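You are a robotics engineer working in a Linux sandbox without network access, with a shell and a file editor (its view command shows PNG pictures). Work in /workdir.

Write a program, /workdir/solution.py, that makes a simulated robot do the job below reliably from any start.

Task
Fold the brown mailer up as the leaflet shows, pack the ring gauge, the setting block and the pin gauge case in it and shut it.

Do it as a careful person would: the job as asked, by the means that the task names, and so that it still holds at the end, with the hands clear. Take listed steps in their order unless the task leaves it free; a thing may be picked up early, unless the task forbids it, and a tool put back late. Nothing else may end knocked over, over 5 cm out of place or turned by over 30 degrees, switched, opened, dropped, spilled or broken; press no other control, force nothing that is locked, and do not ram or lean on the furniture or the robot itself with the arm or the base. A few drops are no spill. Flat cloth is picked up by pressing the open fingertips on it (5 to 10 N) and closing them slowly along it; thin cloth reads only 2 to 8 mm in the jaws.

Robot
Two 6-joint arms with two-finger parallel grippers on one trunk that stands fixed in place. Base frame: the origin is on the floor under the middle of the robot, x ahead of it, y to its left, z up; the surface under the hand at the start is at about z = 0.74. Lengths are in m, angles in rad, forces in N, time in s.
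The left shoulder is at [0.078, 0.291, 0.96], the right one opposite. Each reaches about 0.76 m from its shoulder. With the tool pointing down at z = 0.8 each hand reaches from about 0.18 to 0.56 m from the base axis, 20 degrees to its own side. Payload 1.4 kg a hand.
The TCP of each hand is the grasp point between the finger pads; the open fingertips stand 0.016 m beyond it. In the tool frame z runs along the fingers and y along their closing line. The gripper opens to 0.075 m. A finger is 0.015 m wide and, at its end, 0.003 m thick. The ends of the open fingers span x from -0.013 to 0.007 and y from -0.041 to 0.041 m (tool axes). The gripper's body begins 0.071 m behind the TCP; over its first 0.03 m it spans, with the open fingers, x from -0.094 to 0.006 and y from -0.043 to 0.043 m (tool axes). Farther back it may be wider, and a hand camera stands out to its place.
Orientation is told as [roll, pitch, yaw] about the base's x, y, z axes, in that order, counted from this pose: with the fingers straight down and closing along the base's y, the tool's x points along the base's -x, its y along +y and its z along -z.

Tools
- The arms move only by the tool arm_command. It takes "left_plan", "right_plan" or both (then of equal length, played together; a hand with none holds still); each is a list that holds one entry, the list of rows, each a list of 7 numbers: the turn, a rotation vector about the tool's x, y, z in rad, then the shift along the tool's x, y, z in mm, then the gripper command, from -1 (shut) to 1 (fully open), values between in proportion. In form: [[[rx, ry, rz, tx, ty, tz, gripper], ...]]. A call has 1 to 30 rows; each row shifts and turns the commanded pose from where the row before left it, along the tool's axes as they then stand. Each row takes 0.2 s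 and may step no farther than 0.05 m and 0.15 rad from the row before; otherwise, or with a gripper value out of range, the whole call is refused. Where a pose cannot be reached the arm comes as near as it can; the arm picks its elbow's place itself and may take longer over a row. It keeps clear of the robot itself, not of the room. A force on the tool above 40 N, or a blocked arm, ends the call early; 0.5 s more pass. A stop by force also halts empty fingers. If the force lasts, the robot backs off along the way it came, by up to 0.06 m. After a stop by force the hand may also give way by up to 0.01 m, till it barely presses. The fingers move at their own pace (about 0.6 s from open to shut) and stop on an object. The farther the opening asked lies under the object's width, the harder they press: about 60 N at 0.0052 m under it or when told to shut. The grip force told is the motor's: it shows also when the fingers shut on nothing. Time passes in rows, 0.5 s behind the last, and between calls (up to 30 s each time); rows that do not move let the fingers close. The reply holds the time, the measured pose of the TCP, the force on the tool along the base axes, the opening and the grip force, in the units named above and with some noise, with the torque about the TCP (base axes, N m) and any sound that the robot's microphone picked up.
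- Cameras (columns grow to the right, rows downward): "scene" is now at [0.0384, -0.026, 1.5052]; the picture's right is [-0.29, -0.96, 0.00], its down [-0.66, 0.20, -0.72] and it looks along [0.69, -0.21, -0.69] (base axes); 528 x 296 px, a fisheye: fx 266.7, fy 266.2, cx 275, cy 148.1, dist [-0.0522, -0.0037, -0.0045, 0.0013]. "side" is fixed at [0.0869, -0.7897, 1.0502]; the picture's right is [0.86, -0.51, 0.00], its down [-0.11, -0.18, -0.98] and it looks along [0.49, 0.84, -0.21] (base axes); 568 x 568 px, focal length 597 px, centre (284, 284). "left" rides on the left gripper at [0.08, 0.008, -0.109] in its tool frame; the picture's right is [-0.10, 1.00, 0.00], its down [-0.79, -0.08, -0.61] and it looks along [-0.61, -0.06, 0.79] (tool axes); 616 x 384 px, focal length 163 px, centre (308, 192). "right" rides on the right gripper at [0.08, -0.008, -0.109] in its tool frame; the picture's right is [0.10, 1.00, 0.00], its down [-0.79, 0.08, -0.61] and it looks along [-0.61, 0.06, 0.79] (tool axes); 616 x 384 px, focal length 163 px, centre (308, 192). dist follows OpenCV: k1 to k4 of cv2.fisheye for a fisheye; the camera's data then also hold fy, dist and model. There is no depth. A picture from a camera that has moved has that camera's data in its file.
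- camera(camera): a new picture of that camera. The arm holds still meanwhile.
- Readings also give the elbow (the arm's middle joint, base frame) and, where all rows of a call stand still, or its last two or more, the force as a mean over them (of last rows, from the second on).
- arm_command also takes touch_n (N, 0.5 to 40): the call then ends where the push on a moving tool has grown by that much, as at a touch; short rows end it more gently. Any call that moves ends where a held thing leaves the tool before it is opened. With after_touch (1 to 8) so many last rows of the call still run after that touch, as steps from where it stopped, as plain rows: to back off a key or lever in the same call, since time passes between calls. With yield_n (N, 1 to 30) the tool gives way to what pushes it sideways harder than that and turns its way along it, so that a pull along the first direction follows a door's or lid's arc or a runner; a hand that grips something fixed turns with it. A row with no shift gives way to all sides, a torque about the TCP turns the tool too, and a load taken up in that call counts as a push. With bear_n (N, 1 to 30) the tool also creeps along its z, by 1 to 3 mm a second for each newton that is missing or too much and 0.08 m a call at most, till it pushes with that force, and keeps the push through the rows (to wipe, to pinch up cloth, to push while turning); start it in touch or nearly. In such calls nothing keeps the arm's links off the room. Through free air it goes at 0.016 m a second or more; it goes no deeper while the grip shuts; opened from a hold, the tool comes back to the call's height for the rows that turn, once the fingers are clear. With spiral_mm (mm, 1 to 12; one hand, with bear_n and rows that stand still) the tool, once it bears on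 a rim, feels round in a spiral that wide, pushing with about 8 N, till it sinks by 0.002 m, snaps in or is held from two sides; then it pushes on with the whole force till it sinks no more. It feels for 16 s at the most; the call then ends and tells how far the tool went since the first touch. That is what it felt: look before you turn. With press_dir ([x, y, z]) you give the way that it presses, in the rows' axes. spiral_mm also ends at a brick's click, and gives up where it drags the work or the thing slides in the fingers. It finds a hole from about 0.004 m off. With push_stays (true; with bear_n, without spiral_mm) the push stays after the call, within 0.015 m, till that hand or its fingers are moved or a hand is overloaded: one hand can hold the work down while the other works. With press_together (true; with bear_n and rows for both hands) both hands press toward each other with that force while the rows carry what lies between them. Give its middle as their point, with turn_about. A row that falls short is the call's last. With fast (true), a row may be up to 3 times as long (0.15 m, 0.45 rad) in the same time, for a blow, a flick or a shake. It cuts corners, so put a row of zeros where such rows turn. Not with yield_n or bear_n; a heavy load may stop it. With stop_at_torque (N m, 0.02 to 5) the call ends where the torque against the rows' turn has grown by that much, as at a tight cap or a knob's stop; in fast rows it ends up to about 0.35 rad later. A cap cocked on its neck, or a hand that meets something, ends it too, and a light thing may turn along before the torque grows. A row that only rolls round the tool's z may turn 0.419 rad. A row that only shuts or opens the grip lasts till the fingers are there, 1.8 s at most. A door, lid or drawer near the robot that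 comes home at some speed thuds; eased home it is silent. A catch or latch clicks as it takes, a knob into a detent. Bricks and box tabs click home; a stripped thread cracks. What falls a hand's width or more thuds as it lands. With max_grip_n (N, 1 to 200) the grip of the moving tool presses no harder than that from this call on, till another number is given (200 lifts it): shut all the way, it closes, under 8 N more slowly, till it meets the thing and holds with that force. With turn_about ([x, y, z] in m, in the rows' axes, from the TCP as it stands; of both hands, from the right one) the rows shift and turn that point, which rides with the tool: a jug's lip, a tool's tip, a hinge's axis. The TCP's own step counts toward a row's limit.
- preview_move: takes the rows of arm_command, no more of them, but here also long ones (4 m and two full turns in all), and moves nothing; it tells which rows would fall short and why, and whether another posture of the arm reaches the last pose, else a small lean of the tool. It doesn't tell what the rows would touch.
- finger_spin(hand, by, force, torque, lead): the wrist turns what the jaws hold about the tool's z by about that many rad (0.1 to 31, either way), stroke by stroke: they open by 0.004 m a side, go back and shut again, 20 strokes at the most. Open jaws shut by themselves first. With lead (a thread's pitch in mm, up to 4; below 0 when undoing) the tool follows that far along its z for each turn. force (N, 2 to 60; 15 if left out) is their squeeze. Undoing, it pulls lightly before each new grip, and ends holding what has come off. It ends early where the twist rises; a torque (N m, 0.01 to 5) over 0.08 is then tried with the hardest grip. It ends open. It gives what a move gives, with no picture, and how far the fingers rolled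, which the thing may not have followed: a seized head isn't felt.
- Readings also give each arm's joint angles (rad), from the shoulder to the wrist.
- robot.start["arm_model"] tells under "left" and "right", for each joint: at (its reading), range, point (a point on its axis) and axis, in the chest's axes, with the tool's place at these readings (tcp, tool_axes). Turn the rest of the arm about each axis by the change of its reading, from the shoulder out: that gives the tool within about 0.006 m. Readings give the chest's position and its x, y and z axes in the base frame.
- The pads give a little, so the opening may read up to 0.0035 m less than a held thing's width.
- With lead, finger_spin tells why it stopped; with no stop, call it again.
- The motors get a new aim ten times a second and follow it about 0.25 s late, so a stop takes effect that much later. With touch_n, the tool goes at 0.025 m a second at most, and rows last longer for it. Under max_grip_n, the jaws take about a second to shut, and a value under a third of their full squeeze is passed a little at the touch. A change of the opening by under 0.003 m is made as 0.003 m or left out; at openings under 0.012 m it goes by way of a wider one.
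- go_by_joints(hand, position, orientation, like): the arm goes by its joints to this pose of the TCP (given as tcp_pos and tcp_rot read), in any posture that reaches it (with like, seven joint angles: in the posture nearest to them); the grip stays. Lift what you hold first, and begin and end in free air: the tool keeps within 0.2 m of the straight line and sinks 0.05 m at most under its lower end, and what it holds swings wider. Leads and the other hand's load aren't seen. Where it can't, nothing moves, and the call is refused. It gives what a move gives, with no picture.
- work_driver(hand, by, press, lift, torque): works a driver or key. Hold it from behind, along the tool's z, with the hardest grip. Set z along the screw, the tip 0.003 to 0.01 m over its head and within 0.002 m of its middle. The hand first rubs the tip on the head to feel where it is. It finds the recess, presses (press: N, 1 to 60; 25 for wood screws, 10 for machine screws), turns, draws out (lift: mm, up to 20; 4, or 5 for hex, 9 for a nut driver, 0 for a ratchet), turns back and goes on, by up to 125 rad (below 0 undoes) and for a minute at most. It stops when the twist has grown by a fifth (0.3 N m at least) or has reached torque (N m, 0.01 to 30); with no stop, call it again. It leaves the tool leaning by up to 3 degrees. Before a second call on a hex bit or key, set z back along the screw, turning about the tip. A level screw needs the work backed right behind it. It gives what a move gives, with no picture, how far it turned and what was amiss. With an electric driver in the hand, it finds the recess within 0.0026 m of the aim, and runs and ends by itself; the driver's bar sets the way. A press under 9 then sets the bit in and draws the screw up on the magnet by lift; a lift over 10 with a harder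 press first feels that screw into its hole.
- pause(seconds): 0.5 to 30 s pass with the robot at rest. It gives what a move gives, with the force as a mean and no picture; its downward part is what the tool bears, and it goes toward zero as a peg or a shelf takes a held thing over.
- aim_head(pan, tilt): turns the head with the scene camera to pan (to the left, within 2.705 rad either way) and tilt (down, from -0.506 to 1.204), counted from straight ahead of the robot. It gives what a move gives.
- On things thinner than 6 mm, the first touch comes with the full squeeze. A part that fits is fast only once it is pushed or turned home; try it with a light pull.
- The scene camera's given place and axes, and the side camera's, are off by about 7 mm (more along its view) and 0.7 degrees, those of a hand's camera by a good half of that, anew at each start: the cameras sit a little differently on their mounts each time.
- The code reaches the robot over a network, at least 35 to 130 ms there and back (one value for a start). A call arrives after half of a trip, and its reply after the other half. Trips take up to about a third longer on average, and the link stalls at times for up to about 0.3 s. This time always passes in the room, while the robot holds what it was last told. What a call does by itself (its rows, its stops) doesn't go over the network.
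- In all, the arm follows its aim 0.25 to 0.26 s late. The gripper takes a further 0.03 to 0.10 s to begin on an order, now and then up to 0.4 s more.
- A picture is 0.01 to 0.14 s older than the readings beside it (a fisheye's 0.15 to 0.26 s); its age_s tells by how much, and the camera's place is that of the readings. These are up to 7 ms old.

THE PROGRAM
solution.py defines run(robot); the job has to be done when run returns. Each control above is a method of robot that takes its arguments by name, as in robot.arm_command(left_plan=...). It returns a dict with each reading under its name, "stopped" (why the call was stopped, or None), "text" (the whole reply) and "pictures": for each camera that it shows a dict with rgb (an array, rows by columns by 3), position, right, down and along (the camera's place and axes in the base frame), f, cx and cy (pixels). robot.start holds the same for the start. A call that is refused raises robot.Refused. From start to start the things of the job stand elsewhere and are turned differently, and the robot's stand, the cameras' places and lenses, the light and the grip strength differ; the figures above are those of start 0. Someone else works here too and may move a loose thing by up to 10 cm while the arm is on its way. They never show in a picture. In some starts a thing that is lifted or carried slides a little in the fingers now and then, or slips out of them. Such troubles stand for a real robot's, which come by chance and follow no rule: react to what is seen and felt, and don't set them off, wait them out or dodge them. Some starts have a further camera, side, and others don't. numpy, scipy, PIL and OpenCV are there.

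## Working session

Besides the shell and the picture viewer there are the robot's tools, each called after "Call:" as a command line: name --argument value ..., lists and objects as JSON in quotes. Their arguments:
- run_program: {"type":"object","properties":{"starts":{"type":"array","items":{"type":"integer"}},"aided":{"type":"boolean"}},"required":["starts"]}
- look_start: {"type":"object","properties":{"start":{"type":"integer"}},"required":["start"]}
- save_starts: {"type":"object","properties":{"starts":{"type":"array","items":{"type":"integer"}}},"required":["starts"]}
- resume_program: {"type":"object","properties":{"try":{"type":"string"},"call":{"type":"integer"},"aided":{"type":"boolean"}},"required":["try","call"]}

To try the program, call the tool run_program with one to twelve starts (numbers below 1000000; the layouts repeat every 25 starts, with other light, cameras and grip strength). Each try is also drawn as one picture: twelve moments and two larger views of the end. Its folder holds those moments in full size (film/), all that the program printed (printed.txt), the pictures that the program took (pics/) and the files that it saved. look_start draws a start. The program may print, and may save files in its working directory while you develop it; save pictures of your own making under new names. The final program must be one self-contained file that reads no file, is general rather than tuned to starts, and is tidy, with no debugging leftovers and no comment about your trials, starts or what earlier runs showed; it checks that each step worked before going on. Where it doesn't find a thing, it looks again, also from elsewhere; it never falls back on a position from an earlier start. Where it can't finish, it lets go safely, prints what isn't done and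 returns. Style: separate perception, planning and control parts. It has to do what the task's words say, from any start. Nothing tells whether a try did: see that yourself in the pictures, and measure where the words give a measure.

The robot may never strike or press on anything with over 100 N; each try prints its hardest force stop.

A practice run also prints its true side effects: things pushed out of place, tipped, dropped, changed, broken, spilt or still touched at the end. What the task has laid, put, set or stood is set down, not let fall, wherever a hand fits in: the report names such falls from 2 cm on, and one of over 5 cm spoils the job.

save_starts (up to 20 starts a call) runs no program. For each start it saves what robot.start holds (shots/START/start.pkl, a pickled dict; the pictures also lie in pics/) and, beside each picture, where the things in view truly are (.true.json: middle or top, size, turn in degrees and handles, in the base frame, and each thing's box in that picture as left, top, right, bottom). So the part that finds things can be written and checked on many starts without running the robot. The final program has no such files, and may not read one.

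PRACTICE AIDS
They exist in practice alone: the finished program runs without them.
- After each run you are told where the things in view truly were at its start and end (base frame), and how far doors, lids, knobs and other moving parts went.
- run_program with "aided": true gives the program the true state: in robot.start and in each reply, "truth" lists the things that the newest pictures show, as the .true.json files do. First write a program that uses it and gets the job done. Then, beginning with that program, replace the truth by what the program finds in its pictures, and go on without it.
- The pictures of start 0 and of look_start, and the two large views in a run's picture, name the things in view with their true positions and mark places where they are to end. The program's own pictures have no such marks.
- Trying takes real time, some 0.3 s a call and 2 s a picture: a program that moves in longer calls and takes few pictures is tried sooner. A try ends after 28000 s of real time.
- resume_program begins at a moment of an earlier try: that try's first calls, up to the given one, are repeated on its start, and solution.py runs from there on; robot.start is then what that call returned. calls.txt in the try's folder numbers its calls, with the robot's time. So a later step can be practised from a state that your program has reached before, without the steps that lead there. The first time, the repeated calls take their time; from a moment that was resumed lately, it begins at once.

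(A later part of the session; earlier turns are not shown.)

```bash
cd /workdir; wc -l src/*.py; cat src/f_job.py
```

```text
  148 src/a_kin.py
  123 src/b_model.py
  215 src/c_see.py
  105 src/c_see2.py
   43 src/c_see3.py
  487 src/d_plan.py
   94 src/d_plan2.py
  158 src/e_control.py
  433 src/f_job.py
 1806 total


# ----------------------------------------------------------------------------------------------------------------
# The job
# ----------------------------------------------------------------------------------------------------------------

TABLE = flat_frame(0, 0, 0)
HEAD_TILT = 1.1
TRIES, MISHAPS = 5, 10
UPRIGHT = {'front': (90, 55, 100), 'back': (90, 55, 100)}


class Job:
    """Does the steps in their order, looks after each, and repeats one that did not work."""

    def __init__(self, robot):
        self.robot, self.calibration = robot, Calibration()
        self.hands = Hands(robot, self.calibration)
        self.box = self.bench = self.places = self.place = self.held = self.lid = None
        self.angles, self.gauges, self.mishaps = dict(FLAT), {}, 0

    def steps(self):
        return [('find the mailer', self.survey),
                ('clear the gauges out of the way', self.clear_table),
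                ('raise the back wall', self.raise_back),
                ('raise the front wall', self.raise_front),
                ('crease the back wall', self.crease_back),
                ('fold the left ears in', lambda: self.fold_ears('left')),
                ('fold the right ears in', lambda: self.fold_ears('right')),
                ('stand the back wall upright', self.clamp_back_wall),
                ('bend the lid out of the way', self.bend_lid_back),
                ('stand the front wall upright', self.clamp_end_walls),
                ('lock the right side wall', lambda: self.roll_side('right', self.clamp_end_walls)),
                ('lock the left side wall', lambda: self.roll_side('left', self.clamp_side_wall)),
                *((f'pack the {name}', lambda name=name: self.pack(name)) for name in GAUGES),
                ('fold the wings in', self.fold_wings),
                ('shut the lid', self.shut_lid)]

    # --- looking

    def picture(self, camera):
        reply = self.robot.camera(camera=camera)
        return self.calibration.correct(Picture(camera, reply['pictures'][camera], {**self.hands.reply, **reply}))

    def look(self, expected=None):
        """Measures the box frame, and the folds that expected names, each with its likely angle and its range."""
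        expected = expected or {}
        pictures = [self.picture(camera) for camera in ('scene', *(SIDE if expected else ()))]
        self.angles.update({name: likely for name, (likely, _, _) in expected.items()})
        self.box, self.angles = track_mailer(pictures, self.box, self.angles, {n: e[1:] for n, e in expected.items()})

    def gauge_picture(self, camera, name):
        """A picture in which the mailer and the other gauges count as hidden."""
        picture, frames = self.picture(camera), panel_frames(self.box, self.angles)
        picture.robot += [(frames[part], panel.solid) for part, panel in PANELS.items()]
        picture.robot += [(frame, GAUGES[other].margin) for other, frame in self.gauges.items() if other != name]
        return picture

    def locate(self, name):
        """Seeks a gauge all over the bench: with the head and both hands, from two postures."""
        area = self.bench.near - 40, self.bench.far + 60, self.bench.right - 60, self.bench.left - 20
        for posture in (PARK, LOOK_OUT):
            self.both(TABLE, [posture])
            for camera in ('scene', *SIDE):
                found = find_gauge(self.gauge_picture(camera, name), name, area, 0.5)
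                if found:
                    self.gauges[name] = found
                    return
        raise Trouble(f'the {name} is nowhere to be seen')

    # --- acting

    def do(self, hand, strokes):
        self.hands.perform(hand, self.box, strokes)

    def both(self, frame, ways, step=30):
        self.hands.move({hand: [way.for_hand(hand).out_of(frame) for way in ways] for hand in SIDE}, step)

    def each(self, ways, step):
        """Moves both hands together, each through its own waypoints in the box frame."""
        self.hands.move({hand: [way.for_hand(hand).out_of(self.box) for way in ways[hand]] for hand in SIDE}, step)

    def in_box(self, hand):
        """A hand's waypoint in the box frame, told for the left hand."""
        return self.hands.aim(hand).out_of(self.box.inverse()).for_hand(hand)

    def hold(self, hand, where):
        """Holds the blank down with one hand, after dragging it back if it has strayed."""
        self.drag_to(self.place, 3)
        if self.held != (hand, where):
            self.let_go()
            self.held = hand, where
            self.do(hand, plan_hold(HOLDS[where]))

    def let_go(self):
        if self.held:
            (hand, where), self.held = self.held, None
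            self.do(hand, (plan_release if where in HOLDS else plan_unclamp)(self.in_box(hand)))
            self.look()

    def count(self, mishap):
        self.mishaps += 1
        if self.mishaps > MISHAPS:
            raise Trouble(f'too much went wrong; at last {mishap}')
        print('Trying again:', mishap)

    def recover(self):
        """Takes both hands off the work after a move that went wrong."""
        self.held, self.hands.carrying = None, False
        for hand in SIDE:
            with suppress(Trouble):
                self.hands.back_off(hand)
        for hand in SIDE:
            with suppress(Trouble):
                self.do(hand, [Stroke(30, [STANDBY])])

    def insist(self, action, expected, done):
        """Repeats an action until the pictures show what it is meant to do."""
        for _ in range(TRIES):
            try:
                action()
            except Mishap as mishap:
                self.count(mishap)
                self.recover()
            self.look(expected)
            if done():
                return
        raise Trouble(f'{TRIES} tries did not do it' + ''.join(f', {name} at {self.angles[name]:.0f}' for name in expected))

    def drag_to(self, goal, slack=1.4):
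        def there(slack=slack):
            return (np.abs(flat_pose(self.box) - flat_pose(goal)) < slack * vec(5, 9, 2)).all()

        def drag():
            hold = drag_hold(self.box)
            self.both(self.box, [hold.pressing(0, 0, 0).shifted(0, 0, z) for z in (90, 5)])
            self.both(self.box, [hold], 5)
            for _ in range(8):
                before = self.hands.tips()
                self.hands.move(drag_leg({hand: self.hands.aim(hand) for hand in SIDE}, before, self.box, goal), 5)
                self.box = carried_along(self.box, before, self.hands.tips())
                self.look()
                if there(1):
                    break
            resting = {hand: self.hands.aim(hand)._replace(tip=tip, force=NO_FORCE) for hand, tip in self.hands.tips().items()}
            self.hands.move({hand: [resting[hand].shifted(0, 0, z) for z in (0, 8, 40, 90)] for hand in SIDE}, 12)
            self.both(self.box, [STANDBY])
        self.place = goal
        if not there():
            self.let_go()
            self.insist(drag, {}, there)

    # --- getting ready

    def survey(self):
        """Finds the blank and the bench, and calibrates both arms against the blank's outline."""
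        self.robot.aim_head(pan=0, tilt=HEAD_TILT)
        for posture in (PARK, LOOK_OUT):
            self.both(TABLE, [posture])
            overview = self.picture('scene')
            self.box = find_blank(overview)
            if self.box:
                break
        else:
            raise Trouble('the blank is nowhere to be seen')
        self.box = self.calibration.learn(overview, self.box)
        self.bench = find_bench(overview, self.box)
        above = flat_frame(np.clip(self.box.p[0], 345, 390), work_places(self.bench)[0].p[1], 0)
        for hand in SIDE:
            for view in CALIBRATION_WAYS:
                self.hands.perform(hand, above, [Stroke(30, [view] * 2)])
                self.box = self.calibration.learn(self.picture(hand), self.box)
            self.hands.perform(hand, TABLE, [Stroke(30, [PARK])])
            if sum(picture.camera == hand for picture, _, _ in self.calibration.sights) < 5:
                raise Trouble(f'the {hand} camera did not make out the blank')
        self.bench = find_bench(self.picture('scene'), self.box)
        self.places = work_places(self.bench)

    def clear_table(self):
        for name in reversed(GAUGES):
            self.locate(name)
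        in_the_way = folding_space(self.box, self.places)
        for name in GAUGES:
            for _ in range(TRIES):
                if not in_the_way(name, self.gauges[name].p) or not self.shift_gauge(name, in_the_way):
                    break
        self.both(self.box, [STANDBY])
        self.look()

    # --- folding the tray

    def raise_back(self):
        def lift_wing():
            self.hold('right', 'lid')
            self.do('left', plan_wing_lift(self.angles['left wing']))

        def lift_back():
            if self.angles['left wing'] < 12:
                self.insist(lift_wing, {'left wing': (24, 0, 45)}, lambda: self.angles['left wing'] >= 12)
            self.hold('right', 'base against the back' if self.box.p[0] > 295 else 'base near the beam')
            self.do('left', plan_back_lift())

        def bend_back():
            self.place = flat_frame(max(self.place.p[0], 300), self.place.p[1], 0)
            self.hold('right', 'side')
            self.do('left', plan_back_crease(self.angles['back'], False))
        self.drag_to(self.places[0])
        self.insist(lift_back, {'back': (45, 0, 70), 'lid': (0, -10, 40), 'left wing': (24, 0, 45)}, lambda: self.angles['back'] > 22)
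        self.insist(bend_back, {'back': (62, 30, 85), 'lid': (0, -10, 40)}, lambda: self.angles['back'] > 45)

    def raise_front(self):
        def lift():
            self.drag_to(self.place, 3)
            self.let_go()
            self.look({'back': (52, 25, 80)})
            back, hold = self.angles['back'], HOLDS['base against the front']
            self.do('right', plan_front_wait())
            self.do('left', plan_rock(back, self.angles['front']))
            self.do('right', [Stroke(5, [under_front(24)])])
            self.do('left', [Stroke(5, [on_lid(back + 8)])] + plan_hold(hold)[:1])
            self.held = 'left', 'base against the front'
            self.each({'left': [hold], 'right': [under_front(24, inward=4, lift=3.5)]}, 10)
            self.do('right', plan_front_lift())

        def crease():
            self.hold('right', 'side')
            self.do('left', plan_front_crease(self.angles['front']))
        self.drag_to(self.places[1])
        self.insist(lift, {'front': (40, 0, 70)}, lambda: self.angles['front'] > 22)
        self.insist(crease, {'front': (70, 20, 100)}, lambda: self.angles['front'] > 55)

    def crease_back(self):
        def crease():
            self.hold('right', 'side')
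            self.do('left', plan_back_crease(self.angles['back'], True))
        self.insist(crease, {'back': (80, 40, 105), 'lid': (0, -10, 40)}, lambda: self.angles['back'] > 62)

    def fold_ears(self, hand):
        for end, wall in ((1, 'back'), (-1, 'front')):
            def fold():
                self.hold(OTHER[hand], 'side')
                self.do(hand, plan_ear(end))
            ear = f'{hand} {wall} ear'
            self.insist(fold, {wall: (70, 40, 100), ear: (92, 0, 130)}, lambda: self.angles[ear] > 75)

    def clamp_back_wall(self):
        """Leaves the right hand holding the back wall upright by its ear."""
        def clamp():
            self.hold('left', 'side')
            self.do('right', plan_back_upright() + plan_front_upright() + plan_ear_pinch(9) + plan_ear_clamp(9))
            self.do('left', plan_release(self.in_box('left')))
            self.held = 'right', 'ears'
        if self.held != ('right', 'ears'):
            self.insist(clamp, UPRIGHT, lambda: self.held and self.angles['back'] > 83)

    def clamp_end_walls(self):
        """Leaves the left hand holding both end walls upright: ears that ride up would block the side walls."""
        def clamp():
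            self.clamp_back_wall()
            self.do('left', plan_ear_pinch(-2))
            self.do('right', plan_unclamp(self.in_box('right')))
            self.do('left', plan_ear_clamp(-2))
            self.held = 'left', 'ears'
        if self.held != ('left', 'ears'):
            self.insist(clamp, UPRIGHT, lambda: self.held and min(self.angles[wall] for wall in UPRIGHT) > 83)

    def clamp_side_wall(self):
        """Leaves the right hand holding the tray by its finished side wall."""
        if self.held != ('right', 'wall'):
            self.do('right', plan_wall_clamp())
            self.let_go()
            self.held = 'right', 'wall'

    def bend_lid_back(self):
        def bend():
            self.clamp_back_wall()
            if self.angles['left wing'] > 10:
                self.do('left', plan_lid_push(142, 125, 110))
            self.do('left', plan_lid_push(10, 140, 122))
        self.insist(bend, {'lid': (-15, -40, 20), 'left wing': (2, -25, 40)},
                    lambda: self.angles['lid'] < -6 and self.angles['left wing'] < 14)

    def roll_side(self, hand, steady):
        outer, ridge, inner = (f'{hand} {part}' for part in ('outer', 'ridge', 'inner'))

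        def curl():
            steady()
            self.do(hand, plan_curl(side_edge_height(hand, self.angles)))

        def roll():
            steady()
            self.hands.clicks = 0
            self.do(hand, plan_roll())
            self.hands.arms[hand].contact = RIDGE_CONTACT
            self.do(hand, plan_ridge_press())
            for force in range(14, 36, 2):
                if self.hands.clicks < 2:
                    self.do(hand, [Stroke(3, [on_ridge(17, 0, force)] * 2)])
            self.do(hand, plan_ridge_release())
            self.hands.arms[hand].contact = FINGERTIP
        self.insist(curl, {inner: (20, 0, 60), ridge: (10, 0, 40)}, lambda: side_edge_height(hand, self.angles) > 25)
        self.insist(roll, {outer: (90, 0, 95), ridge: (90, 0, 100), inner: (90, 0, 120)}, lambda: self.hands.clicks >= 2)

    # --- packing

    def surroundings(self):
        return Surroundings(self.bench, self.box, self.angles, self.gauges)

    def take(self, name, leans):
        """Grips a gauge and lifts it a little. Gives the grasp, or None if the gauge cannot be reached so."""
        for _ in range(2 * TRIES):
            grasp = self.surroundings().grasp(name, leans)
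            if not grasp:
                return None
            hand, at = grasp.hand, grasp.way
            self.hands.move({hand: [hover(at, 130), hover(at, 60)]})
            x, y, _ = self.gauges[name].p
            seen = find_gauge(self.gauge_picture(hand, name), name, (x - 30, x + 30, y - 30, y + 30), 0.45)
            if seen:
                self.gauges[name] = seen
                again = self.surroundings().grasp(name, leans)
                if not again or again.hand != hand or np.trace(again.way.R.T @ at.R) < 2.8:
                    self.hands.move({hand: [hover(at, 130)]})
                    continue
                grasp, at = again, again.way
                shut = GAUGES[name].width - 10
                self.hands.follow({hand: [hover(at, 30), at.shifted(0, 0, 6), at]}, 10)
                down = self.hands.aim(hand)
                self.hands.move({hand: [down.opened(shut + 10)] + [down.opened(shut)] * 3 + [down.opened(shut).shifted(0, 0, 12)]}, 5)
                if self.hands.grips(hand, GAUGES[name].width):
                    self.hands.carrying = True
                    return grasp
                self.hands.move({hand: [down.opened(shut), down]}, 6)
            self.hands.move({hand: [hover(at, 130)]})
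            self.locate(name)
        raise Trouble(f'the {name} could not be gripped')

    def set_down(self, name, hand, at, heights, gap):
        """Lowers a held gauge until it bears on what is under it, and opens the jaws by a gap."""
        at = at.opened(GAUGES[name].width - 10)
        self.hands.follow({hand: [at.shifted(0, 0, z) for z in heights]}, 10)
        down = self.hands.aim(hand).shifted(0, 0, -heights[-1])
        self.hands.move({hand: [down.pressing(0, 0, -3)]}, 3)
        self.hands.carrying = False
        free = down.opened(GAUGES[name].width + gap)._replace(tip=self.hands.tip(hand) + UP)
        self.hands.move({hand: [down, free, free]}, 3)
        self.hands.move({hand: [free.shifted(0, 0, 25), free.shifted(0, 0, 105)]}, 10)

    def shift_gauge(self, name, in_the_way):
        """Moves a gauge, low over the table, to a free place within easy reach. Tells whether it could be reached."""
        grasp = self.take(name, (-12, 0, 12, PACKING_LEAN, 36, 46))
        if grasp:
            try:
                at = self.surroundings().parking_way(name, grasp, in_the_way)
                held = self.hands.aim(grasp.hand)
                self.hands.move({grasp.hand: [held.shifted(0, 0, 20), at.opened(held.width).shifted(0, 0, 35)]}, 15)
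                self.set_down(name, grasp.hand, at, (20, 5), 24)
            except Dropped as trouble:
                print('Trying again:', trouble)
                self.hands.carrying = False
                self.hands.back_off(grasp.hand)
            self.locate(name)
        return grasp is not None

    def pack(self, name):
        self.let_go()
        for _ in range(TRIES):
            self.locate(name)
            grasp = self.take(name, (PACKING_LEAN,))
            if not grasp:
                if not self.shift_gauge(name, folding_space(self.box, [self.box] * 2)):
                    raise Trouble(f'the {name} is out of reach')
                continue
            hand, at = grasp.hand, slot_way(name, self.box)
            beside = at.shifted(*(self.box.R[:, 1] * (SIDE[hand] * 200 - SLOTS[name])))
            try:
                self.hands.move({hand: [self.hands.aim(hand).shifted(0, 0, 20), beside.shifted(0, 0, 30),
                                        beside.shifted(0, 0, 100), at.shifted(0, 0, 100)]}, 20)
                self.set_down(name, hand, at, (85, 50, 18, 5), 6)
            except Dropped as trouble:
                print('Trying again:', trouble)
                self.hands.carrying = False
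                self.hands.back_off(hand)
                continue
            seen = find_gauge(self.picture(hand), name, (at.tip[0] - 25, at.tip[0] + 25, at.tip[1] - 20, at.tip[1] + 20), 0.3, CARD)
            self.hands.move({hand: [beside.shifted(0, 0, 110).opened(60)]})
            del self.gauges[name]
            print(name, seen and self.box.local(seen.p).round())
            return
        raise Trouble(f'the {name} could not be packed')

    # --- shutting

    def fold_wing(self, hand, lid):
        """Folds a wing while the other hand, which holds the lid, pushes back."""
        self.do(hand, plan_wing_approach(lid))
        ways, holder = [way.for_hand(hand).out_of(self.box) for way in wing_fold_ways(lid)], self.hands.aim(OTHER[hand])
        self.hands.move({hand: ways, OTHER[hand]: [holder.pressing(*(holder.force - 0.6 * way.force)) for way in ways]}, 6)

    def fold_wings(self):
        self.both(self.box, [STANDBY])
        self.look({'lid': (-12, -35, 10), 'tuck': (0, -20, 30)})
        self.lid = lid = np.clip(self.angles['lid'], -14, -6)
        self.do('right', plan_tuck_clamp(lid))
        self.fold_wing('left', lid)
        self.do('left', [Stroke(4, [bearing(wing_way(lid, 180), 14)])])
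        self.do('right', plan_tuck_unclamp(lid))
        self.fold_wing('right', lid)
        self.do('right', plan_wing_release(lid))
        self.look({'lid': (lid, -25, 10), 'left wing': (175, 170, 178), 'right wing': (98, 40, 130)})

    def shut_lid(self):
        lid = self.lid
        self.do('right', plan_tuck_fold(lid))
        self.do('left', plan_wing_release(lid))
        self.look({'lid': (lid, -25, 10), 'tuck': (110, 60, 130), 'left wing': (98, 40, 130)})
        self.do('right', plan_shut(lid))
        self.look({'lid': (90, 20, 95), 'tuck': (90, 40, 120)})
        if self.angles['lid'] < 78:
            raise Trouble('the lid does not stay shut')


def run(robot):
    job = Job(robot)
    steps = job.steps()
    for number, (name, step) in enumerate(steps):
        try:
            step()
        except (Trouble, robot.Refused) as trouble:
            print(f'Could not {name}: {trouble}. Not done:', '; '.join(name for name, _ in steps[number:]))
            job.recover()
            return
    print('The mailer is folded, packed and shut.')
```

```bash
cd /workdir; cat src/d_plan.py
```

```text
# ----------------------------------------------------------------------------------------------------------------
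# Planning: strokes in the box frame. All are told for the left hand; the right hand plays them mirrored.
# ----------------------------------------------------------------------------------------------------------------

UP, NO_FORCE, MIRROR = vec(0, 0, 1), vec(0, 0, 0), vec(1, -1, 1)
OPEN = 75.0
PAD = 7                 # half the width of a fingertip
HINGE_X, WALL_Y, WALL_HEIGHT, LID_LENGTH = 61.5, 100, 74.5, 119


class Way(namedtuple('Way', 'tip R width force', defaults=(0.0, NO_FORCE))):
    """A waypoint: the point between the fingertips, the tool's axes, the opening and the force to press with."""

    def shifted(self, *shift):
        return self._replace(tip=self.tip + shift)

    def pressing(self, *force):
        return self._replace(force=vec(*force))

    def opened(self, width):
        return self._replace(width=float(width))

    def out_of(self, frame):
        """The same waypoint, given in a frame, told in that frame's parent."""
        return Way(frame.point(self.tip), frame.R @ self.R, self.width, frame.R @ self.force)

    def for_hand(self, hand):
        flip = MIRROR if hand == 'right' else np.ones(3)
        return Way(self.tip * flip, self.R * np.outer(flip, flip), self.width, self.force * flip)

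    def toward(self, other, part):
        spin = Rotation.from_matrix(self.R.T @ other.R).as_rotvec()
        return Way(self.tip + (other.tip - self.tip) * part, self.R @ Rotation.from_rotvec(spin * part).as_matrix(),
                   self.width + (other.width - self.width) * part, self.force + (other.force - self.force) * part)

    def joints(self, hand):
        return inverse(hand, Frame(self.tip - self.R @ FINGERTIP, self.R))

    def within_reach(self, hand):
        """The same waypoint, leaned as little as is needed to keep the joints off their ends."""
        way = self
        for _ in range(20):
            if way.joints(hand)[1] > 4:
                break
            leaned = (way._replace(R=turn(axis, step) @ way.R) for axis in range(3) for step in (-1.5, 1.5))
            way = max(leaned, key=lambda way: way.joints(hand)[1])
        return way


# step: mm a row. grip: the most that the jaws may press. stray: how far from its aim the tip may end.
Stroke = namedtuple('Stroke', 'step ways grip stray', defaults=(None, None))


def attitude(camera, out, back):
    """Tool axes. camera: where the hand's camera stands (180 toward the robot, 90 toward the hand's own side);
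    out and back: how far the hand leans to its own side and toward the robot."""
    return turn(0, -out) @ turn(1, -back) @ turn(2, camera - 180) @ TOOL_DOWN


def way(tip, lean, width=0, force=NO_FORCE):
    return Way(vec(*tip), attitude(*lean), float(width), vec(*force))


def sweep(first, last, step):
    return np.linspace(first, last, int(np.ceil(abs(last - first) / step)) + 1)


PARK = way((370, 345, 265), (180, -12, 15))                 # in the table frame: out of the head camera's view
LOOK_OUT = way((340, 250, 220), (180, 0, 20), OPEN)         # in the table frame: a second place to look from
STANDBY = way((0, 240, 120), (110, 28, 8), 70)
CALIBRATION_WAYS = [way(tip, lean, OPEN) for tip, lean in (
    ((20, 170, 110), (180, 0, 0)), ((50, 60, 90), (180, 10, 30)), ((60, 180, 100), (180, 55, 12)),
    ((0, 60, 100), (235, 30, 15)), ((10, 40, 80), (140, 15, 25)), ((-40, 110, 90), (90, 10, 10)),
    ((10, 190, 110), (90, 42, 0)), ((70, 180, 100), (72, 45, 22)), ((70, 130, 130), (100, 65, 8)))]


def work_places(bench):
    """Where the blank has to lie to raise its lid, and where for all the rest: clear of the leaflet, the table's
    edge, the wall and the robot's own beam."""
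    y = min(0, bench.left - 500)
    return [flat_frame(x, y, 0) for x in (min(max(335, bench.near + 35), bench.far - 335), max(375, bench.near + 70))]


# --- holding and dragging the flat parts

def touch_down(x, y, lean, width, force):
    """The waypoint with the lowest corner of the fingertips on flat card."""
    axes = attitude(*lean)
    return Way(vec(x, y, CARD + PAD * abs(axes[2, 0]) + (width / 2 + 3) * abs(axes[2, 1])), axes, width, vec(*force))


HOLDS = {'lid': touch_down(190, 5, (160, 35, 30), 0, (0, -3, -12)),
         'base against the back': touch_down(0, -10, (90, 30, 10), 0, (0, 0, -16)),
         'base near the beam': touch_down(0, -10, (90, 30, 3), 0, (0, 0, -16)),
         'base against the front': touch_down(5, 0, (125, 40, -10), 0, (-3, 0, -16)),
         'side': touch_down(-10, 187, (90, 41, 0), 65, (0, 0, -16))}
DRAG_FORCE = vec(0, 0, -5)


def drag_hold(box):
    return touch_down(ramp(box.p[0], 320, 20, 350, 0), 135, (80, 20, 0), 0, DRAG_FORCE)


def plan_hold(hold):
    free = hold.pressing(0, 0, 0)
    return [Stroke(30, [free.shifted(0, 0, z) for z in (100, 42, 5)]), Stroke(10, [hold.pressing(0, 0, hold.force[2]), hold])]


def plan_release(hold):
    free = hold.pressing(0, 0, 0)
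    return [Stroke(15, [free.shifted(0, 0, z) for z in (0, 8, 50)]), Stroke(30, [free.shifted(0, 0, 100), STANDBY])]


def drag_leg(aims, tips, box, goal):
    """The next table-frame waypoints of two hands that press on the blank and drag it toward a goal."""
    def shifts(frame):
        return {hand: frame.point(box.local(tip)) - tip for hand, tip in tips.items()}
    part = min(1, 30 / max(np.linalg.norm(shift) for shift in shifts(goal).values()))
    leg = shifts(flat_frame(*(flat_pose(box) + part * (flat_pose(goal) - flat_pose(box)))))
    return {hand: [aims[hand].shifted(*shift).pressing(*(DRAG_FORCE + 2.5 * shift / max(np.linalg.norm(shift), 8)))]
            for hand, shift in leg.items()}


def carried_along(box, before, after):
    """Where the blank is once two fingertips on it have gone from some places to others."""
    a, b = (np.array([tips[hand] * [1, 1, 0] for hand in SIDE]) for tips in (before, after))
    spin = turn(2, atan2(*(b[0] - b[1])[1::-1]) - atan2(*(a[0] - a[1])[1::-1]))
    return Frame(b.mean(0) - spin @ a.mean(0), spin).then(box)


# --- lifting a flap off the table by its cut edge, with the inner face of one open finger

def edge_way(hinge, outward, angle, radius, lean, width, lift=0, inward=0, down=0, deep=0):
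    """lift, inward and down are forces; deep is how far the fingertip reaches past the edge."""
    radial, normal = outward * cos(angle) + UP * sin(angle), UP * cos(angle) - outward * sin(angle)
    axes = attitude(*lean)
    to_middle = -axes[:, 1] * np.sign(axes[:, 1] @ outward)
    tip = hinge + radius * radial + to_middle * width / 2 + axes[:, 2] * deep + UP * PAD * abs(axes[2, 0])
    return Way(tip, axes, width, normal * lift - radial * inward - UP * down)


def plan_catch(edge, angle, length, down, inward):
    """Brings the finger to the edge of a flap: along the table if the flap lies on or near it."""
    down *= ramp(angle, 2, 1, 4, 0.3, 9, 0.3, 10, 0)
    beside = edge(angle, length + 8)
    slide = [edge(angle, length + 8 * (1 - k), down=down * (0.7 + 0.3 * k), inward=inward * k) for k in sweep(0, 1, 0.125)]
    return [Stroke(30, [beside.shifted(0, 0, 60), beside.shifted(0, 0, 8)]),
            Stroke(5, [beside] + slide + slide[-1:] * 2 + [edge(angle, length, down=down / 2, inward=inward)])]


def gap_under(angle, length):
    """How far a fingertip can reach below the edge of a flap that has been lifted before."""
    return np.clip(length * sin(angle), 0, 11)


def plan_wing_lift(angle):
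    """Bends the lid's wing up, so that fingers can slide under the lid."""
    def edge(a, radius=65.5, **forces):
        return edge_way(vec(203, 92, 0), vec(0, 1, 0), a, radius, (180, 7 + 0.3 * a, 20), 70, deep=gap_under(angle, 65), **forces)

    def rise(first, last):
        return [edge(a, inward=ramp(a, 20, 8, 50, 5.6), lift=ramp(a, 0, 0, 14, 3)) for a in sweep(first, last, 5)]
    off = edge(25, 76)
    return [Stroke(30, [way((150, 190, 100), (180, 7, 20), 70)]), *plan_catch(edge, angle, 65.5, 6, 8),
            Stroke(8, rise(angle, 30), stray=22), Stroke(8, rise(30, 66)),
            Stroke(8, [edge(40, inward=4, lift=1), edge(25, inward=1), off, off.shifted(0, 0, 15), off.shifted(0, 0, 50)]),
            Stroke(30, [STANDBY])]


def front_edge(angle, radius, y, width, out=5, **more):
    lean = (90, out, ramp(angle, 20, 22, 45, 24, 90, 10, 136, 8, 160, 0))
    return edge_way(vec(-HINGE_X, y, 0), vec(-1, 0, 0), angle, radius, lean, width, **more)


ABOVE_FRONT = way((-100, 150, 125), (90, 15, 7), 50)


def under_front(angle, radius=73, **forces):
    return front_edge(angle, radius, 60, ramp(angle, 25, OPEN, 50, 42), 10, deep=ramp(angle, 35, 19, 70, 14), **forces)


def plan_front_wait():
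    waiting = under_front(24).shifted(-24, 0, 0)
    return [Stroke(30, [ABOVE_FRONT, waiting.shifted(0, 0, 70), waiting.shifted(0, 0, 20)]), Stroke(10, [waiting])]


def on_lid(angle):
    return way(vec(HINGE_X, 30, HINGE_Z) + turn(1, -angle) @ vec(140, 0, 5.5), (110, 22, 22))


def plan_rock(back, front):
    """Presses the raised lid back a little: the blank rocks on the back wall's foot, and its front leaves the table."""
    return [Stroke(30, [way((40, 150, 160), (110, 25, 15)), on_lid(back + 12)]), Stroke(6, [on_lid(back - ramp(front, 8, 14, 22, 9))])]


def plan_front_lift():
    rise = [under_front(a, inward=ramp(a, 30, 4, 55, 4, 80, 0), lift=ramp(a, 30, 3.5, 70, 4.5)) for a in sweep(24, 85, 5)]
    return [Stroke(7, rise), Stroke(10, [under_front(70), under_front(55), under_front(42), under_front(42, 84), under_front(48, 110)]),
            Stroke(30, [ABOVE_FRONT, STANDBY])]


def plan_front_crease(angle):
    """Folds the front wall far over, since card springs about halfway back."""
    def push(a, force):
        return front_edge(a, ramp(a, 75, 73, 105, 58), -45, ramp(a, 80, 40, 130, 50), 26, lift=force, deep=ramp(a, 75, 13, 105, 0),
                          inward=min(force, ramp(a, 50, 0, 60, 2.5, 100, 2.5, 115, 0)))
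    start = min(angle, 60) - 5
    return [Stroke(30, [ABOVE_FRONT, push(start, 0).shifted(-8, 0, 50)]), Stroke(12, [push(start, 0).shifted(-8, 0, 0)]),
            Stroke(8, [push(a, ramp(a, start, 0, 80, 4)) for a in sweep(start, 134, 7)]), Stroke(4, [push(150, 19)] * 4),
            Stroke(10, [push(a, ramp(a, 70, 0, 136, 4)) for a in sweep(134, 55, 8)]),
            Stroke(30, [push(55, 0).shifted(-5, 0, 50), ABOVE_FRONT, STANDBY])]


def side_edge_height(hand, angles):
    inner = PANELS[f'{hand} inner']
    return panel_frames(flat_frame(0, 0, 0), angles)[f'{hand} inner'].point(vec(*inner.outline[-1], 0))[2]


def plan_curl(height):
    """Bends the inner side wall, whose edge is at some height, further up, so that fingers can slide under it."""
    angle = ramp(height, 0, 0, 26, 20)

    def edge(a, radius=75, **forces):
        lean = (180, ramp(a, 0, 8, 50, 23, 84, 20), 22)
        return edge_way(vec(-12, 179, 0), vec(0, 1, 0), a, radius, lean, 45, deep=gap_under(angle, 75), **forces)
    rise = [edge(a, inward=ramp(a, 25, 7, 50, 5, 84, 3), lift=ramp(a, 0, 0, 20, 2.2)) for a in sweep(angle, 84, 4)]
    return [*plan_catch(edge, angle, 75, 2.5, 9), Stroke(8, rise),
            Stroke(8, [edge(67, inward=2, lift=1), edge(50, inward=1), edge(34), edge(34, 95)]), Stroke(30, [STANDBY.shifted(0, 40, 0)])]


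# --- the back wall and the lid, pushed from behind

def behind_back(angle, radius, y, lean, force=0):
    radial, normal = vec(cos(angle), 0, sin(angle)), vec(-sin(angle), 0, cos(angle))
    tip = vec(HINGE_X, y, HINGE_Z) + radius * radial - ramp(angle, 0, 1.4, 60, 4, 120, 3, 180, 1.4) * normal
    return way(tip, lean, 0, force * normal)


def plan_back_lift():
    """Slides shut fingers under the raised wing and the lid, and lifts them with the back wall."""
    def push(a, force):
        return behind_back(a, ramp(a, 0, 140, 90, 135), 70, (180, ramp(a, 10, 58, 25, 66, 100, 60), ramp(a, 0, 10, 60, 5, 90, 0)), force)
    lean = (180, 54, 10)
    return [Stroke(30, [way((190, 200, 80), (180, 40, 15)), way((200, 185, 30), lean)]),
            Stroke(10, [way((200, 175, 11), lean), way((200, 122, 10), lean)]),
            Stroke(7, [way((200, 102, 14), (180, 56, 10), 0, (0, -1, 1)), way((199, 82, 22), (180, 58, 10), 0, (0, -1, 1))]),
            Stroke(10, [push(a, 2) for a in sweep(15, 86, 5)]), Stroke(15, [push(a, 0) for a in sweep(75, 35, 10)]),
            Stroke(30, [push(35, 0).shifted(0, 140, 0), way((100, 260, 130), (170, 45, 10)), STANDBY])]


def plan_back_crease(angle, fully):
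    """Pushes the lid over toward the front; fully, it slides down to the back wall and presses that over too."""
    def push(a, force=0):
        lean = (180, ramp(a, 55, 63, 120, 58, 150, 45), ramp(a, 0, 10, 60, 5, 90, 0))
        return behind_back(a, ramp(a, 55, 140, 95, 165), ramp(a, 55, 70, 95, 30), lean, force)
    start = min(angle, 75) - 12
    aside = [way((100, 260, 130), (170, 45, 10)), push(start)._replace(tip=push(start).tip * [1, 0, 1] + [0, 205, 0])]
    strokes = [Stroke(30, aside), Stroke(15, [push(start)]),
               Stroke(10, [push(a, ramp(a, 50, 0, 100, 1.5)) for a in sweep(start, 125, 5)])]
    if fully:
        slide = [behind_back(130, 155, 20, (145, 48, 0), 1.5), behind_back(133, 120, 20, (110, 36, 0), 2),
                 behind_back(134, 85, 20, (100, 30, -3), 3), behind_back(134, 57, 20, (95, 28, -5), 4)]
        strokes += [Stroke(10, slide), Stroke(4, [behind_back(148, 57, 20, (95, 28, -5), 20)] * 4),
                    Stroke(8, [behind_back(138, 57, 20, (95, 28, -5), 3)]), Stroke(15, slide[::-1])]
    end = push(65 if fully else 50)
    return strokes + [Stroke(18, [push(a) for a in sweep(125, 65 if fully else 50, 10)]),
                      Stroke(30, [end.shifted(0, 145, 0), aside[0], STANDBY])]


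def plan_back_upright():
    def push(a, y=132, force=0):
        return behind_back(a, 140, y, (180, 52, 10), force)
    return [Stroke(30, [way((70, 250, 90), (175, 50, 15)), push(52, 210), push(52)]),
            Stroke(8, [push(75), push(95, force=1)]), Stroke(5, [push(72)]),
            Stroke(30, [push(70, 210), way((70, 250, 130), (160, 45, 10)), STANDBY])]


def plan_front_upright():
    def at(x, z, force=0):
        return way((x, 60, z), (95, 22, 8), 0, (force, 0, 0))
    return [Stroke(30, [way((-80, 170, 120), (95, 25, 8)), at(-112, 95), at(-112, 52)]),
            Stroke(6, [at(-85, 54, 0.5), at(-62, 56, 1.5)]), Stroke(4, [at(-86, 56)]), Stroke(30, [at(-92, 110), STANDBY])]


def plan_lid_push(y, z, x):
    """Bends the upright lid, or its wing, backward."""
    def at(x, y, force=0):
        return way((x, y, z), (180, ramp(y, 0, 22, 60, 10), 58), 0, (force, 0, 0))
    return [Stroke(30, [at(0, 190), at(20, y)]), Stroke(8, [at(x, y, 3)]), Stroke(10, [at(30, y)]), Stroke(30, [at(0, 190), STANDBY])]


# --- the ears

def plan_ear(end):
    """Folds the front (end -1) or back (end 1) ear in, right over to its wall."""
    def lean(a):
        if end < 0:
            return (ramp(a, 0, 253, 45, 240, 90, 240, 135, 100, 180, 90), ramp(a, 0, 36, 60, 42, 135, 45, 180, 32),
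                    ramp(a, 0, 7, 40, 16, 90, 16, 112, 24, 135, 0, 180, -18))
        return (ramp(a, 90, 195, 135, 62), ramp(a, 40, 58, 60, 54, 150, 50),
                ramp(a, 0, 30, 30, 34, 90, 34, 110, 38, 135, 24, 150, 22, 180, 28))

    def push(a, force=0, radius=44, gap=0, height=22, least_lean=0):
        wall = ramp(a, 60, 80, 150, 72)
        up, inward = vec(end * cos(wall), 0, sin(wall)), vec(-end * sin(wall), 0, cos(wall))
        radial, normal = vec(0, cos(a), 0) + sin(a) * inward, vec(0, -sin(a), 0) + cos(a) * inward
        tip = vec(end * HINGE_X, WALL_Y, HINGE_Z) + height * up + radius * radial - (6 + gap) * normal
        return way(tip, lean(max(a, least_lean)), 0, force * normal)
    beside = push(0, radius=95, gap=26)
    turn_round = way((-20, 245, 100), (200, 38, 15)) if end < 0 else way((70, 265, 100), (185, 48, 22))
    back_out = [push(a, ramp(a, 100, 0, 178, 1), least_lean=140) for a in sweep(170, 60, 7.5)]
    return [Stroke(30, [turn_round, beside.shifted(0, 15, 25), beside]), Stroke(15, [push(0, gap=26)]),
            Stroke(7, [push(a, 2) for a in sweep(0, 178, 7.5)]), Stroke(6, back_out),
            Stroke(20, [push(50, radius=90, height=30, least_lean=140)]), Stroke(30, [way((0, 230, 70), (100, 48, 8)), STANDBY])]


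def over_ears(x, z, width, down=0):
    return way((x, 98, z), (180, 0, 28), width, (0, 0, -down))


def plan_ear_pinch(x):
    """Takes the ears that lie at x lightly between the fingers."""
    return [Stroke(30, [way((-25, 200, 120), (180, 5, 25), 40), over_ears(-30, 110, 40), over_ears(x - 13, 80, 40)]),
            Stroke(12, [over_ears(x, 27, 40)]), Stroke(4, [over_ears(x, 27, 12)]), Stroke(3, [over_ears(x, 27, 0)] * 6, grip=6)]


def plan_ear_clamp(x):
    """Draws pinched ears down, which stands their end walls upright, and grips them."""
    return [Stroke(3, [over_ears(x, 14, 0, 3), over_ears(x, 11, 0, 7), over_ears(x, 11, 0, 11)]),
            Stroke(3, [over_ears(x, 11, 0, 11)] * 4, grip=200)]


def plan_wall_clamp():
    def at(z, width, down=0):
        return way((5, WALL_Y, z), (180, 0, 24), width, (0, 0, -down))
    return [Stroke(30, [way((-25, 200, 120), (180, 5, 25), 40), at(110, 40).shifted(-25, 0, 0)]),
            Stroke(10, [at(70, 40), at(30, 40), at(26, 20)]), Stroke(4, [at(26, 0)] * 3 + [at(26, 0, 12)])]


def plan_unclamp(clamp):
    free = clamp.pressing(0, 0, 0)
    return [Stroke(5, [free, free.opened(34).shifted(0, 0, 2)], grip=200), Stroke(10, [over_ears(-5, 45, 34), over_ears(-20, 105, 34)]),
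            Stroke(30, [way((-25, 200, 120), (180, 5, 25), 40), STANDBY])]


# --- the side walls

def plan_roll():
    """Raises the curled side wall with one finger, rolls its inner half over the ears and pinches both halves."""
    def finger(y, z, out, back, width, force=(0, 0)):
        return way((-2, y + cos(out) * width / 2, z - sin(out) * width / 2), (180, out, back), width, (0, *force))

    def rise(a):
        slope, reach = a + ramp(a, 0, 36, 20, 45), ramp(a, 70, 30, 90, 42)
        y = 103.3 + 78 * cos(a) + reach * cos(slope) + 4 * sin(slope)
        z = HINGE_Z + 78 * sin(a) + reach * sin(slope) - 4 * cos(slope)
        return finger(y, z, ramp(a, 15, 48, 70, 15), ramp(a, 0, 10, 50, 22), ramp(a, 35, 0, 75, OPEN), (-1.2 * sin(slope), 1.2 * cos(slope)))

    def over(a):
        radius, force = ramp(a, 90, 52, 170, 56), ramp(a, 120, 3, 160, 1)
        y, z = WALL_Y - radius * sin(a) + 3 * cos(a), 76 + radius * cos(a) + 2 * sin(a)
        width = min(OPEN, 105 - y + ramp(a, 100, 26, 125, 10, 150, 0))
        return finger(y, z, ramp(a, 30, 15, 90, 3, 150, 0), 22, width, (-force * cos(a), -force * sin(a)))

    def pinch(width, z=18):
        return way((6, WALL_Y, z), (180, 0, 24), width)
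    return [Stroke(30, [finger(285, 60, 30, 0, 0), finger(268, 18, 48, 0, 0)]), Stroke(15, [finger(230, 16, 48, 0, 0)]),
            Stroke(10, [rise(a) for a in sweep(5, 90, 5)]), Stroke(8, [over(a) for a in sweep(60, 120, 10)]),
            Stroke(4, [over(a) for a in sweep(125, 170, 5)] + [pinch(0)] * 4), Stroke(4, [pinch(30, 21).shifted(6, 4, 0)])]


RIDGE_CONTACT = vec(6, 0, -62)      # where the root of the fingers meets the wall's ridge, in the tool frame


def on_ridge(z, width, down=0):
    return way((38, 110, z), (180, -4, 36), width, (0, 0, -down))


def plan_ridge_press():
    """Presses on the ridge while the fingers pinch the wall lightly, so that its tabs find their slots."""
    return [Stroke(4, [on_ridge(28, 36)]), Stroke(3, [on_ridge(19, 36), on_ridge(17, 36, 12), on_ridge(17, 36, 12)]),
            Stroke(3, [on_ridge(17, 0, 12)] * 8, grip=8)]


def plan_ridge_release():
    return [Stroke(4, [on_ridge(17, 40, 10), on_ridge(30, 40)], grip=200), Stroke(10, [over_ears(5, 60, 40), over_ears(-20, 105, 40)]),
            Stroke(30, [way((-25, 200, 120), (180, 5, 25), 40), STANDBY])]


# --- the lid

def lid_frame(lid):
    """z runs up the lid, x out of its outer face."""
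    return Frame(vec(HINGE_X, 0, WALL_HEIGHT), turn(1, -lid))


def tuck_frame(lid, tuck):
    return lid_frame(lid).then(Frame(vec(0, 0, LID_LENGTH), turn(1, -tuck)))


def bearing(way, down):
    return way._replace(force=way.force - down * UP)


def tuck_clamp_way(lid, width, y=58):
    return way((0, y, 32), (90, 52, 0), width).out_of(tuck_frame(lid, 16))


def beside_tuck(lid, y):
    return tuck_clamp_way(lid, 60, y).shifted(12, 0, 0.3 * (y - 58))


def plan_tuck_clamp(lid):
    shut = tuck_clamp_way(lid, 0)
    return [Stroke(30, [way((40, 260, 220), (120, 40, 15), 60), beside_tuck(lid, 130)]), Stroke(12, [beside_tuck(lid, 58)]),
            Stroke(4, [shut, shut, bearing(shut, 10)])]


def plan_tuck_unclamp(lid):
    clear = beside_tuck(lid, 130)
    return [Stroke(8, [tuck_clamp_way(lid, 0), tuck_clamp_way(lid, 30)]), Stroke(15, [clear, clear.shifted(-15, 60, -20)])]


def wing_way(lid, a, force=0, radius=None, gap=0):
    """One finger pushes the wing from behind; the other then passes behind the lid, and both pinch wing and lid."""
    radius = radius or ramp(a, 60, 44, 130, 32)
    x = -radius * sin(a) + ramp(a, 0, 5 + gap, 60, 3, 90, 0, 130, -2)
    y = 92 + radius * cos(a) + ramp(a, 0, 0, 60, 3, 90, 1.4, 180, 0)
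    width = ramp(a, 0, 24, 60, 54, 100, 52, 125, 42) if a < 125 else (a < 178) * max(ramp(a, 125, 12, 160, 1.4) - x, 0)
    lean = (90, ramp(y, 60, 74, 150, 66), ramp(y, 100, 0, 140, 3, 200, 12))
    return way((x + width / 2, y, 38), lean, width, (-cos(a) * force, -sin(a) * force, 0)).out_of(lid_frame(lid))


def plan_wing_approach(lid):
    return [Stroke(30, [way((60, 280, 150), (120, 40, 15), 30), wing_way(lid, 0, radius=100, gap=20), wing_way(lid, 0, gap=20)]),
            Stroke(8, [wing_way(lid, 0)])]


def wing_fold_ways(lid):
    return [wing_way(lid, a, ramp(a, 0, 0, 15, 4, 110, 4.5, 140, 0)) for a in sweep(7.5, 180, 7.5)] + [wing_way(lid, 180)] * 3


def plan_wing_release(lid):
    return [Stroke(4, [wing_way(lid, 180)]), Stroke(8, [wing_way(lid, a) for a in sweep(172.5, 60, 7.5)] + [wing_way(lid, 50, radius=100)]),
            Stroke(30, [way((20, 280, 160), (120, 35, 10), 60), STANDBY])]


def astride(point, tilt, width, force):
    """A hand that comes from the side, with its closing line tilted in the box's x-z plane and centred on a point."""
    return way((0, 0, PAD * sin(35)), (90, 35, 0), width).out_of(Frame(point, turn(1, -tilt))).pressing(*force)


def tuck_way(lid, tuck, tilt, width=None, gap=0, reach=44, clear=0, fold=0, pull=0, close=0):
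    """One finger on the outside of the tuck flap, the other behind the lid. fold presses on the flap, pull along the
    lid and close on it."""
    flap, top = tuck_frame(lid, tuck), lid_frame(lid)
    if width is None:
        width = min((HINGE_Z + reach * sin(tuck) - HINGE_Z * cos(tuck)) / cos(lid - tilt) + gap, OPEN)
    middle = flap.point([HINGE_Z + clear, 0, reach]) + vec(cos(tilt), 0, sin(tilt)) * width / 2
    return astride(middle, tilt, width, -fold * flap.R[:, 0] - pull * top.R[:, 2] - close * top.R[:, 0])


def plan_tuck_fold(lid):
    above = tuck_way(lid, 0, 22, 10, reach=95, clear=25).shifted(0, 60, 0)
    fold = [tuck_way(lid, a, ramp(a, 0, 22, 110, 8), ramp(a, 0, 10, 60, 56), reach=ramp(a, 0, 50, 50, 44),
                     clear=ramp(a, 0, 12, 40, 4, 80, 1, 100, 0), fold=ramp(a, 0, 0, 15, 4.5)) for a in sweep(0, 110, 5)]
    return [Stroke(30, [way((40, 230, 240), (90, 40, 20), 20), above, tuck_way(lid, 0, 22, 10, reach=52, clear=25)]), Stroke(6, fold)]


def plan_shut(lid):
    """Swings the lid down with the tuck flap pinched to it, lets the flap in behind the front wall and presses."""
    def swing(a, squeeze=0):
        held = tuck_way(a, ramp(a, 0, 110, 20, 116), ramp(a, lid, 8, 10, 0, 30, 2, 66, 32), gap=ramp(a, lid, 12, 15, 0),
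                        pull=ramp(a, 0, 3, 35, 0.5), close=ramp(a, 15, 0, 40, 1))
        return held.opened(held.width - squeeze)

    def press(a, tilt, width, force):
        top = lid_frame(a)
        middle = top.point([HINGE_Z, 0, LID_LENGTH - 45]) - vec(cos(tilt), 0, sin(tilt)) * width / 2
        return astride(middle, tilt, width, -force * top.R[:, 0])
    home = [press(a, ramp(a, 70, 25, 90, 15), OPEN, ramp(a, 70, 3, 90, 8)) for a in sweep(74, 90, 4)]
    return [Stroke(5, [swing(a) for a in sweep(lid, 38, 4)[1:]]), Stroke(2, [swing(38, 9)] * 6, grip=12),
            Stroke(4, [swing(a, 9) for a in sweep(38, 66, 3)]), Stroke(3, [press(67, 30, 55, 2)]),
            Stroke(4, [press(70, 25, OPEN, 3)] + home + [press(90, 15, OPEN, 10)] * 2, grip=200),
            Stroke(8, [press(a, 15, OPEN, 0) for a in (90, 75, 50)]), Stroke(30, [way((0, 250, 170), (110, 25, 10), OPEN), STANDBY])]
```

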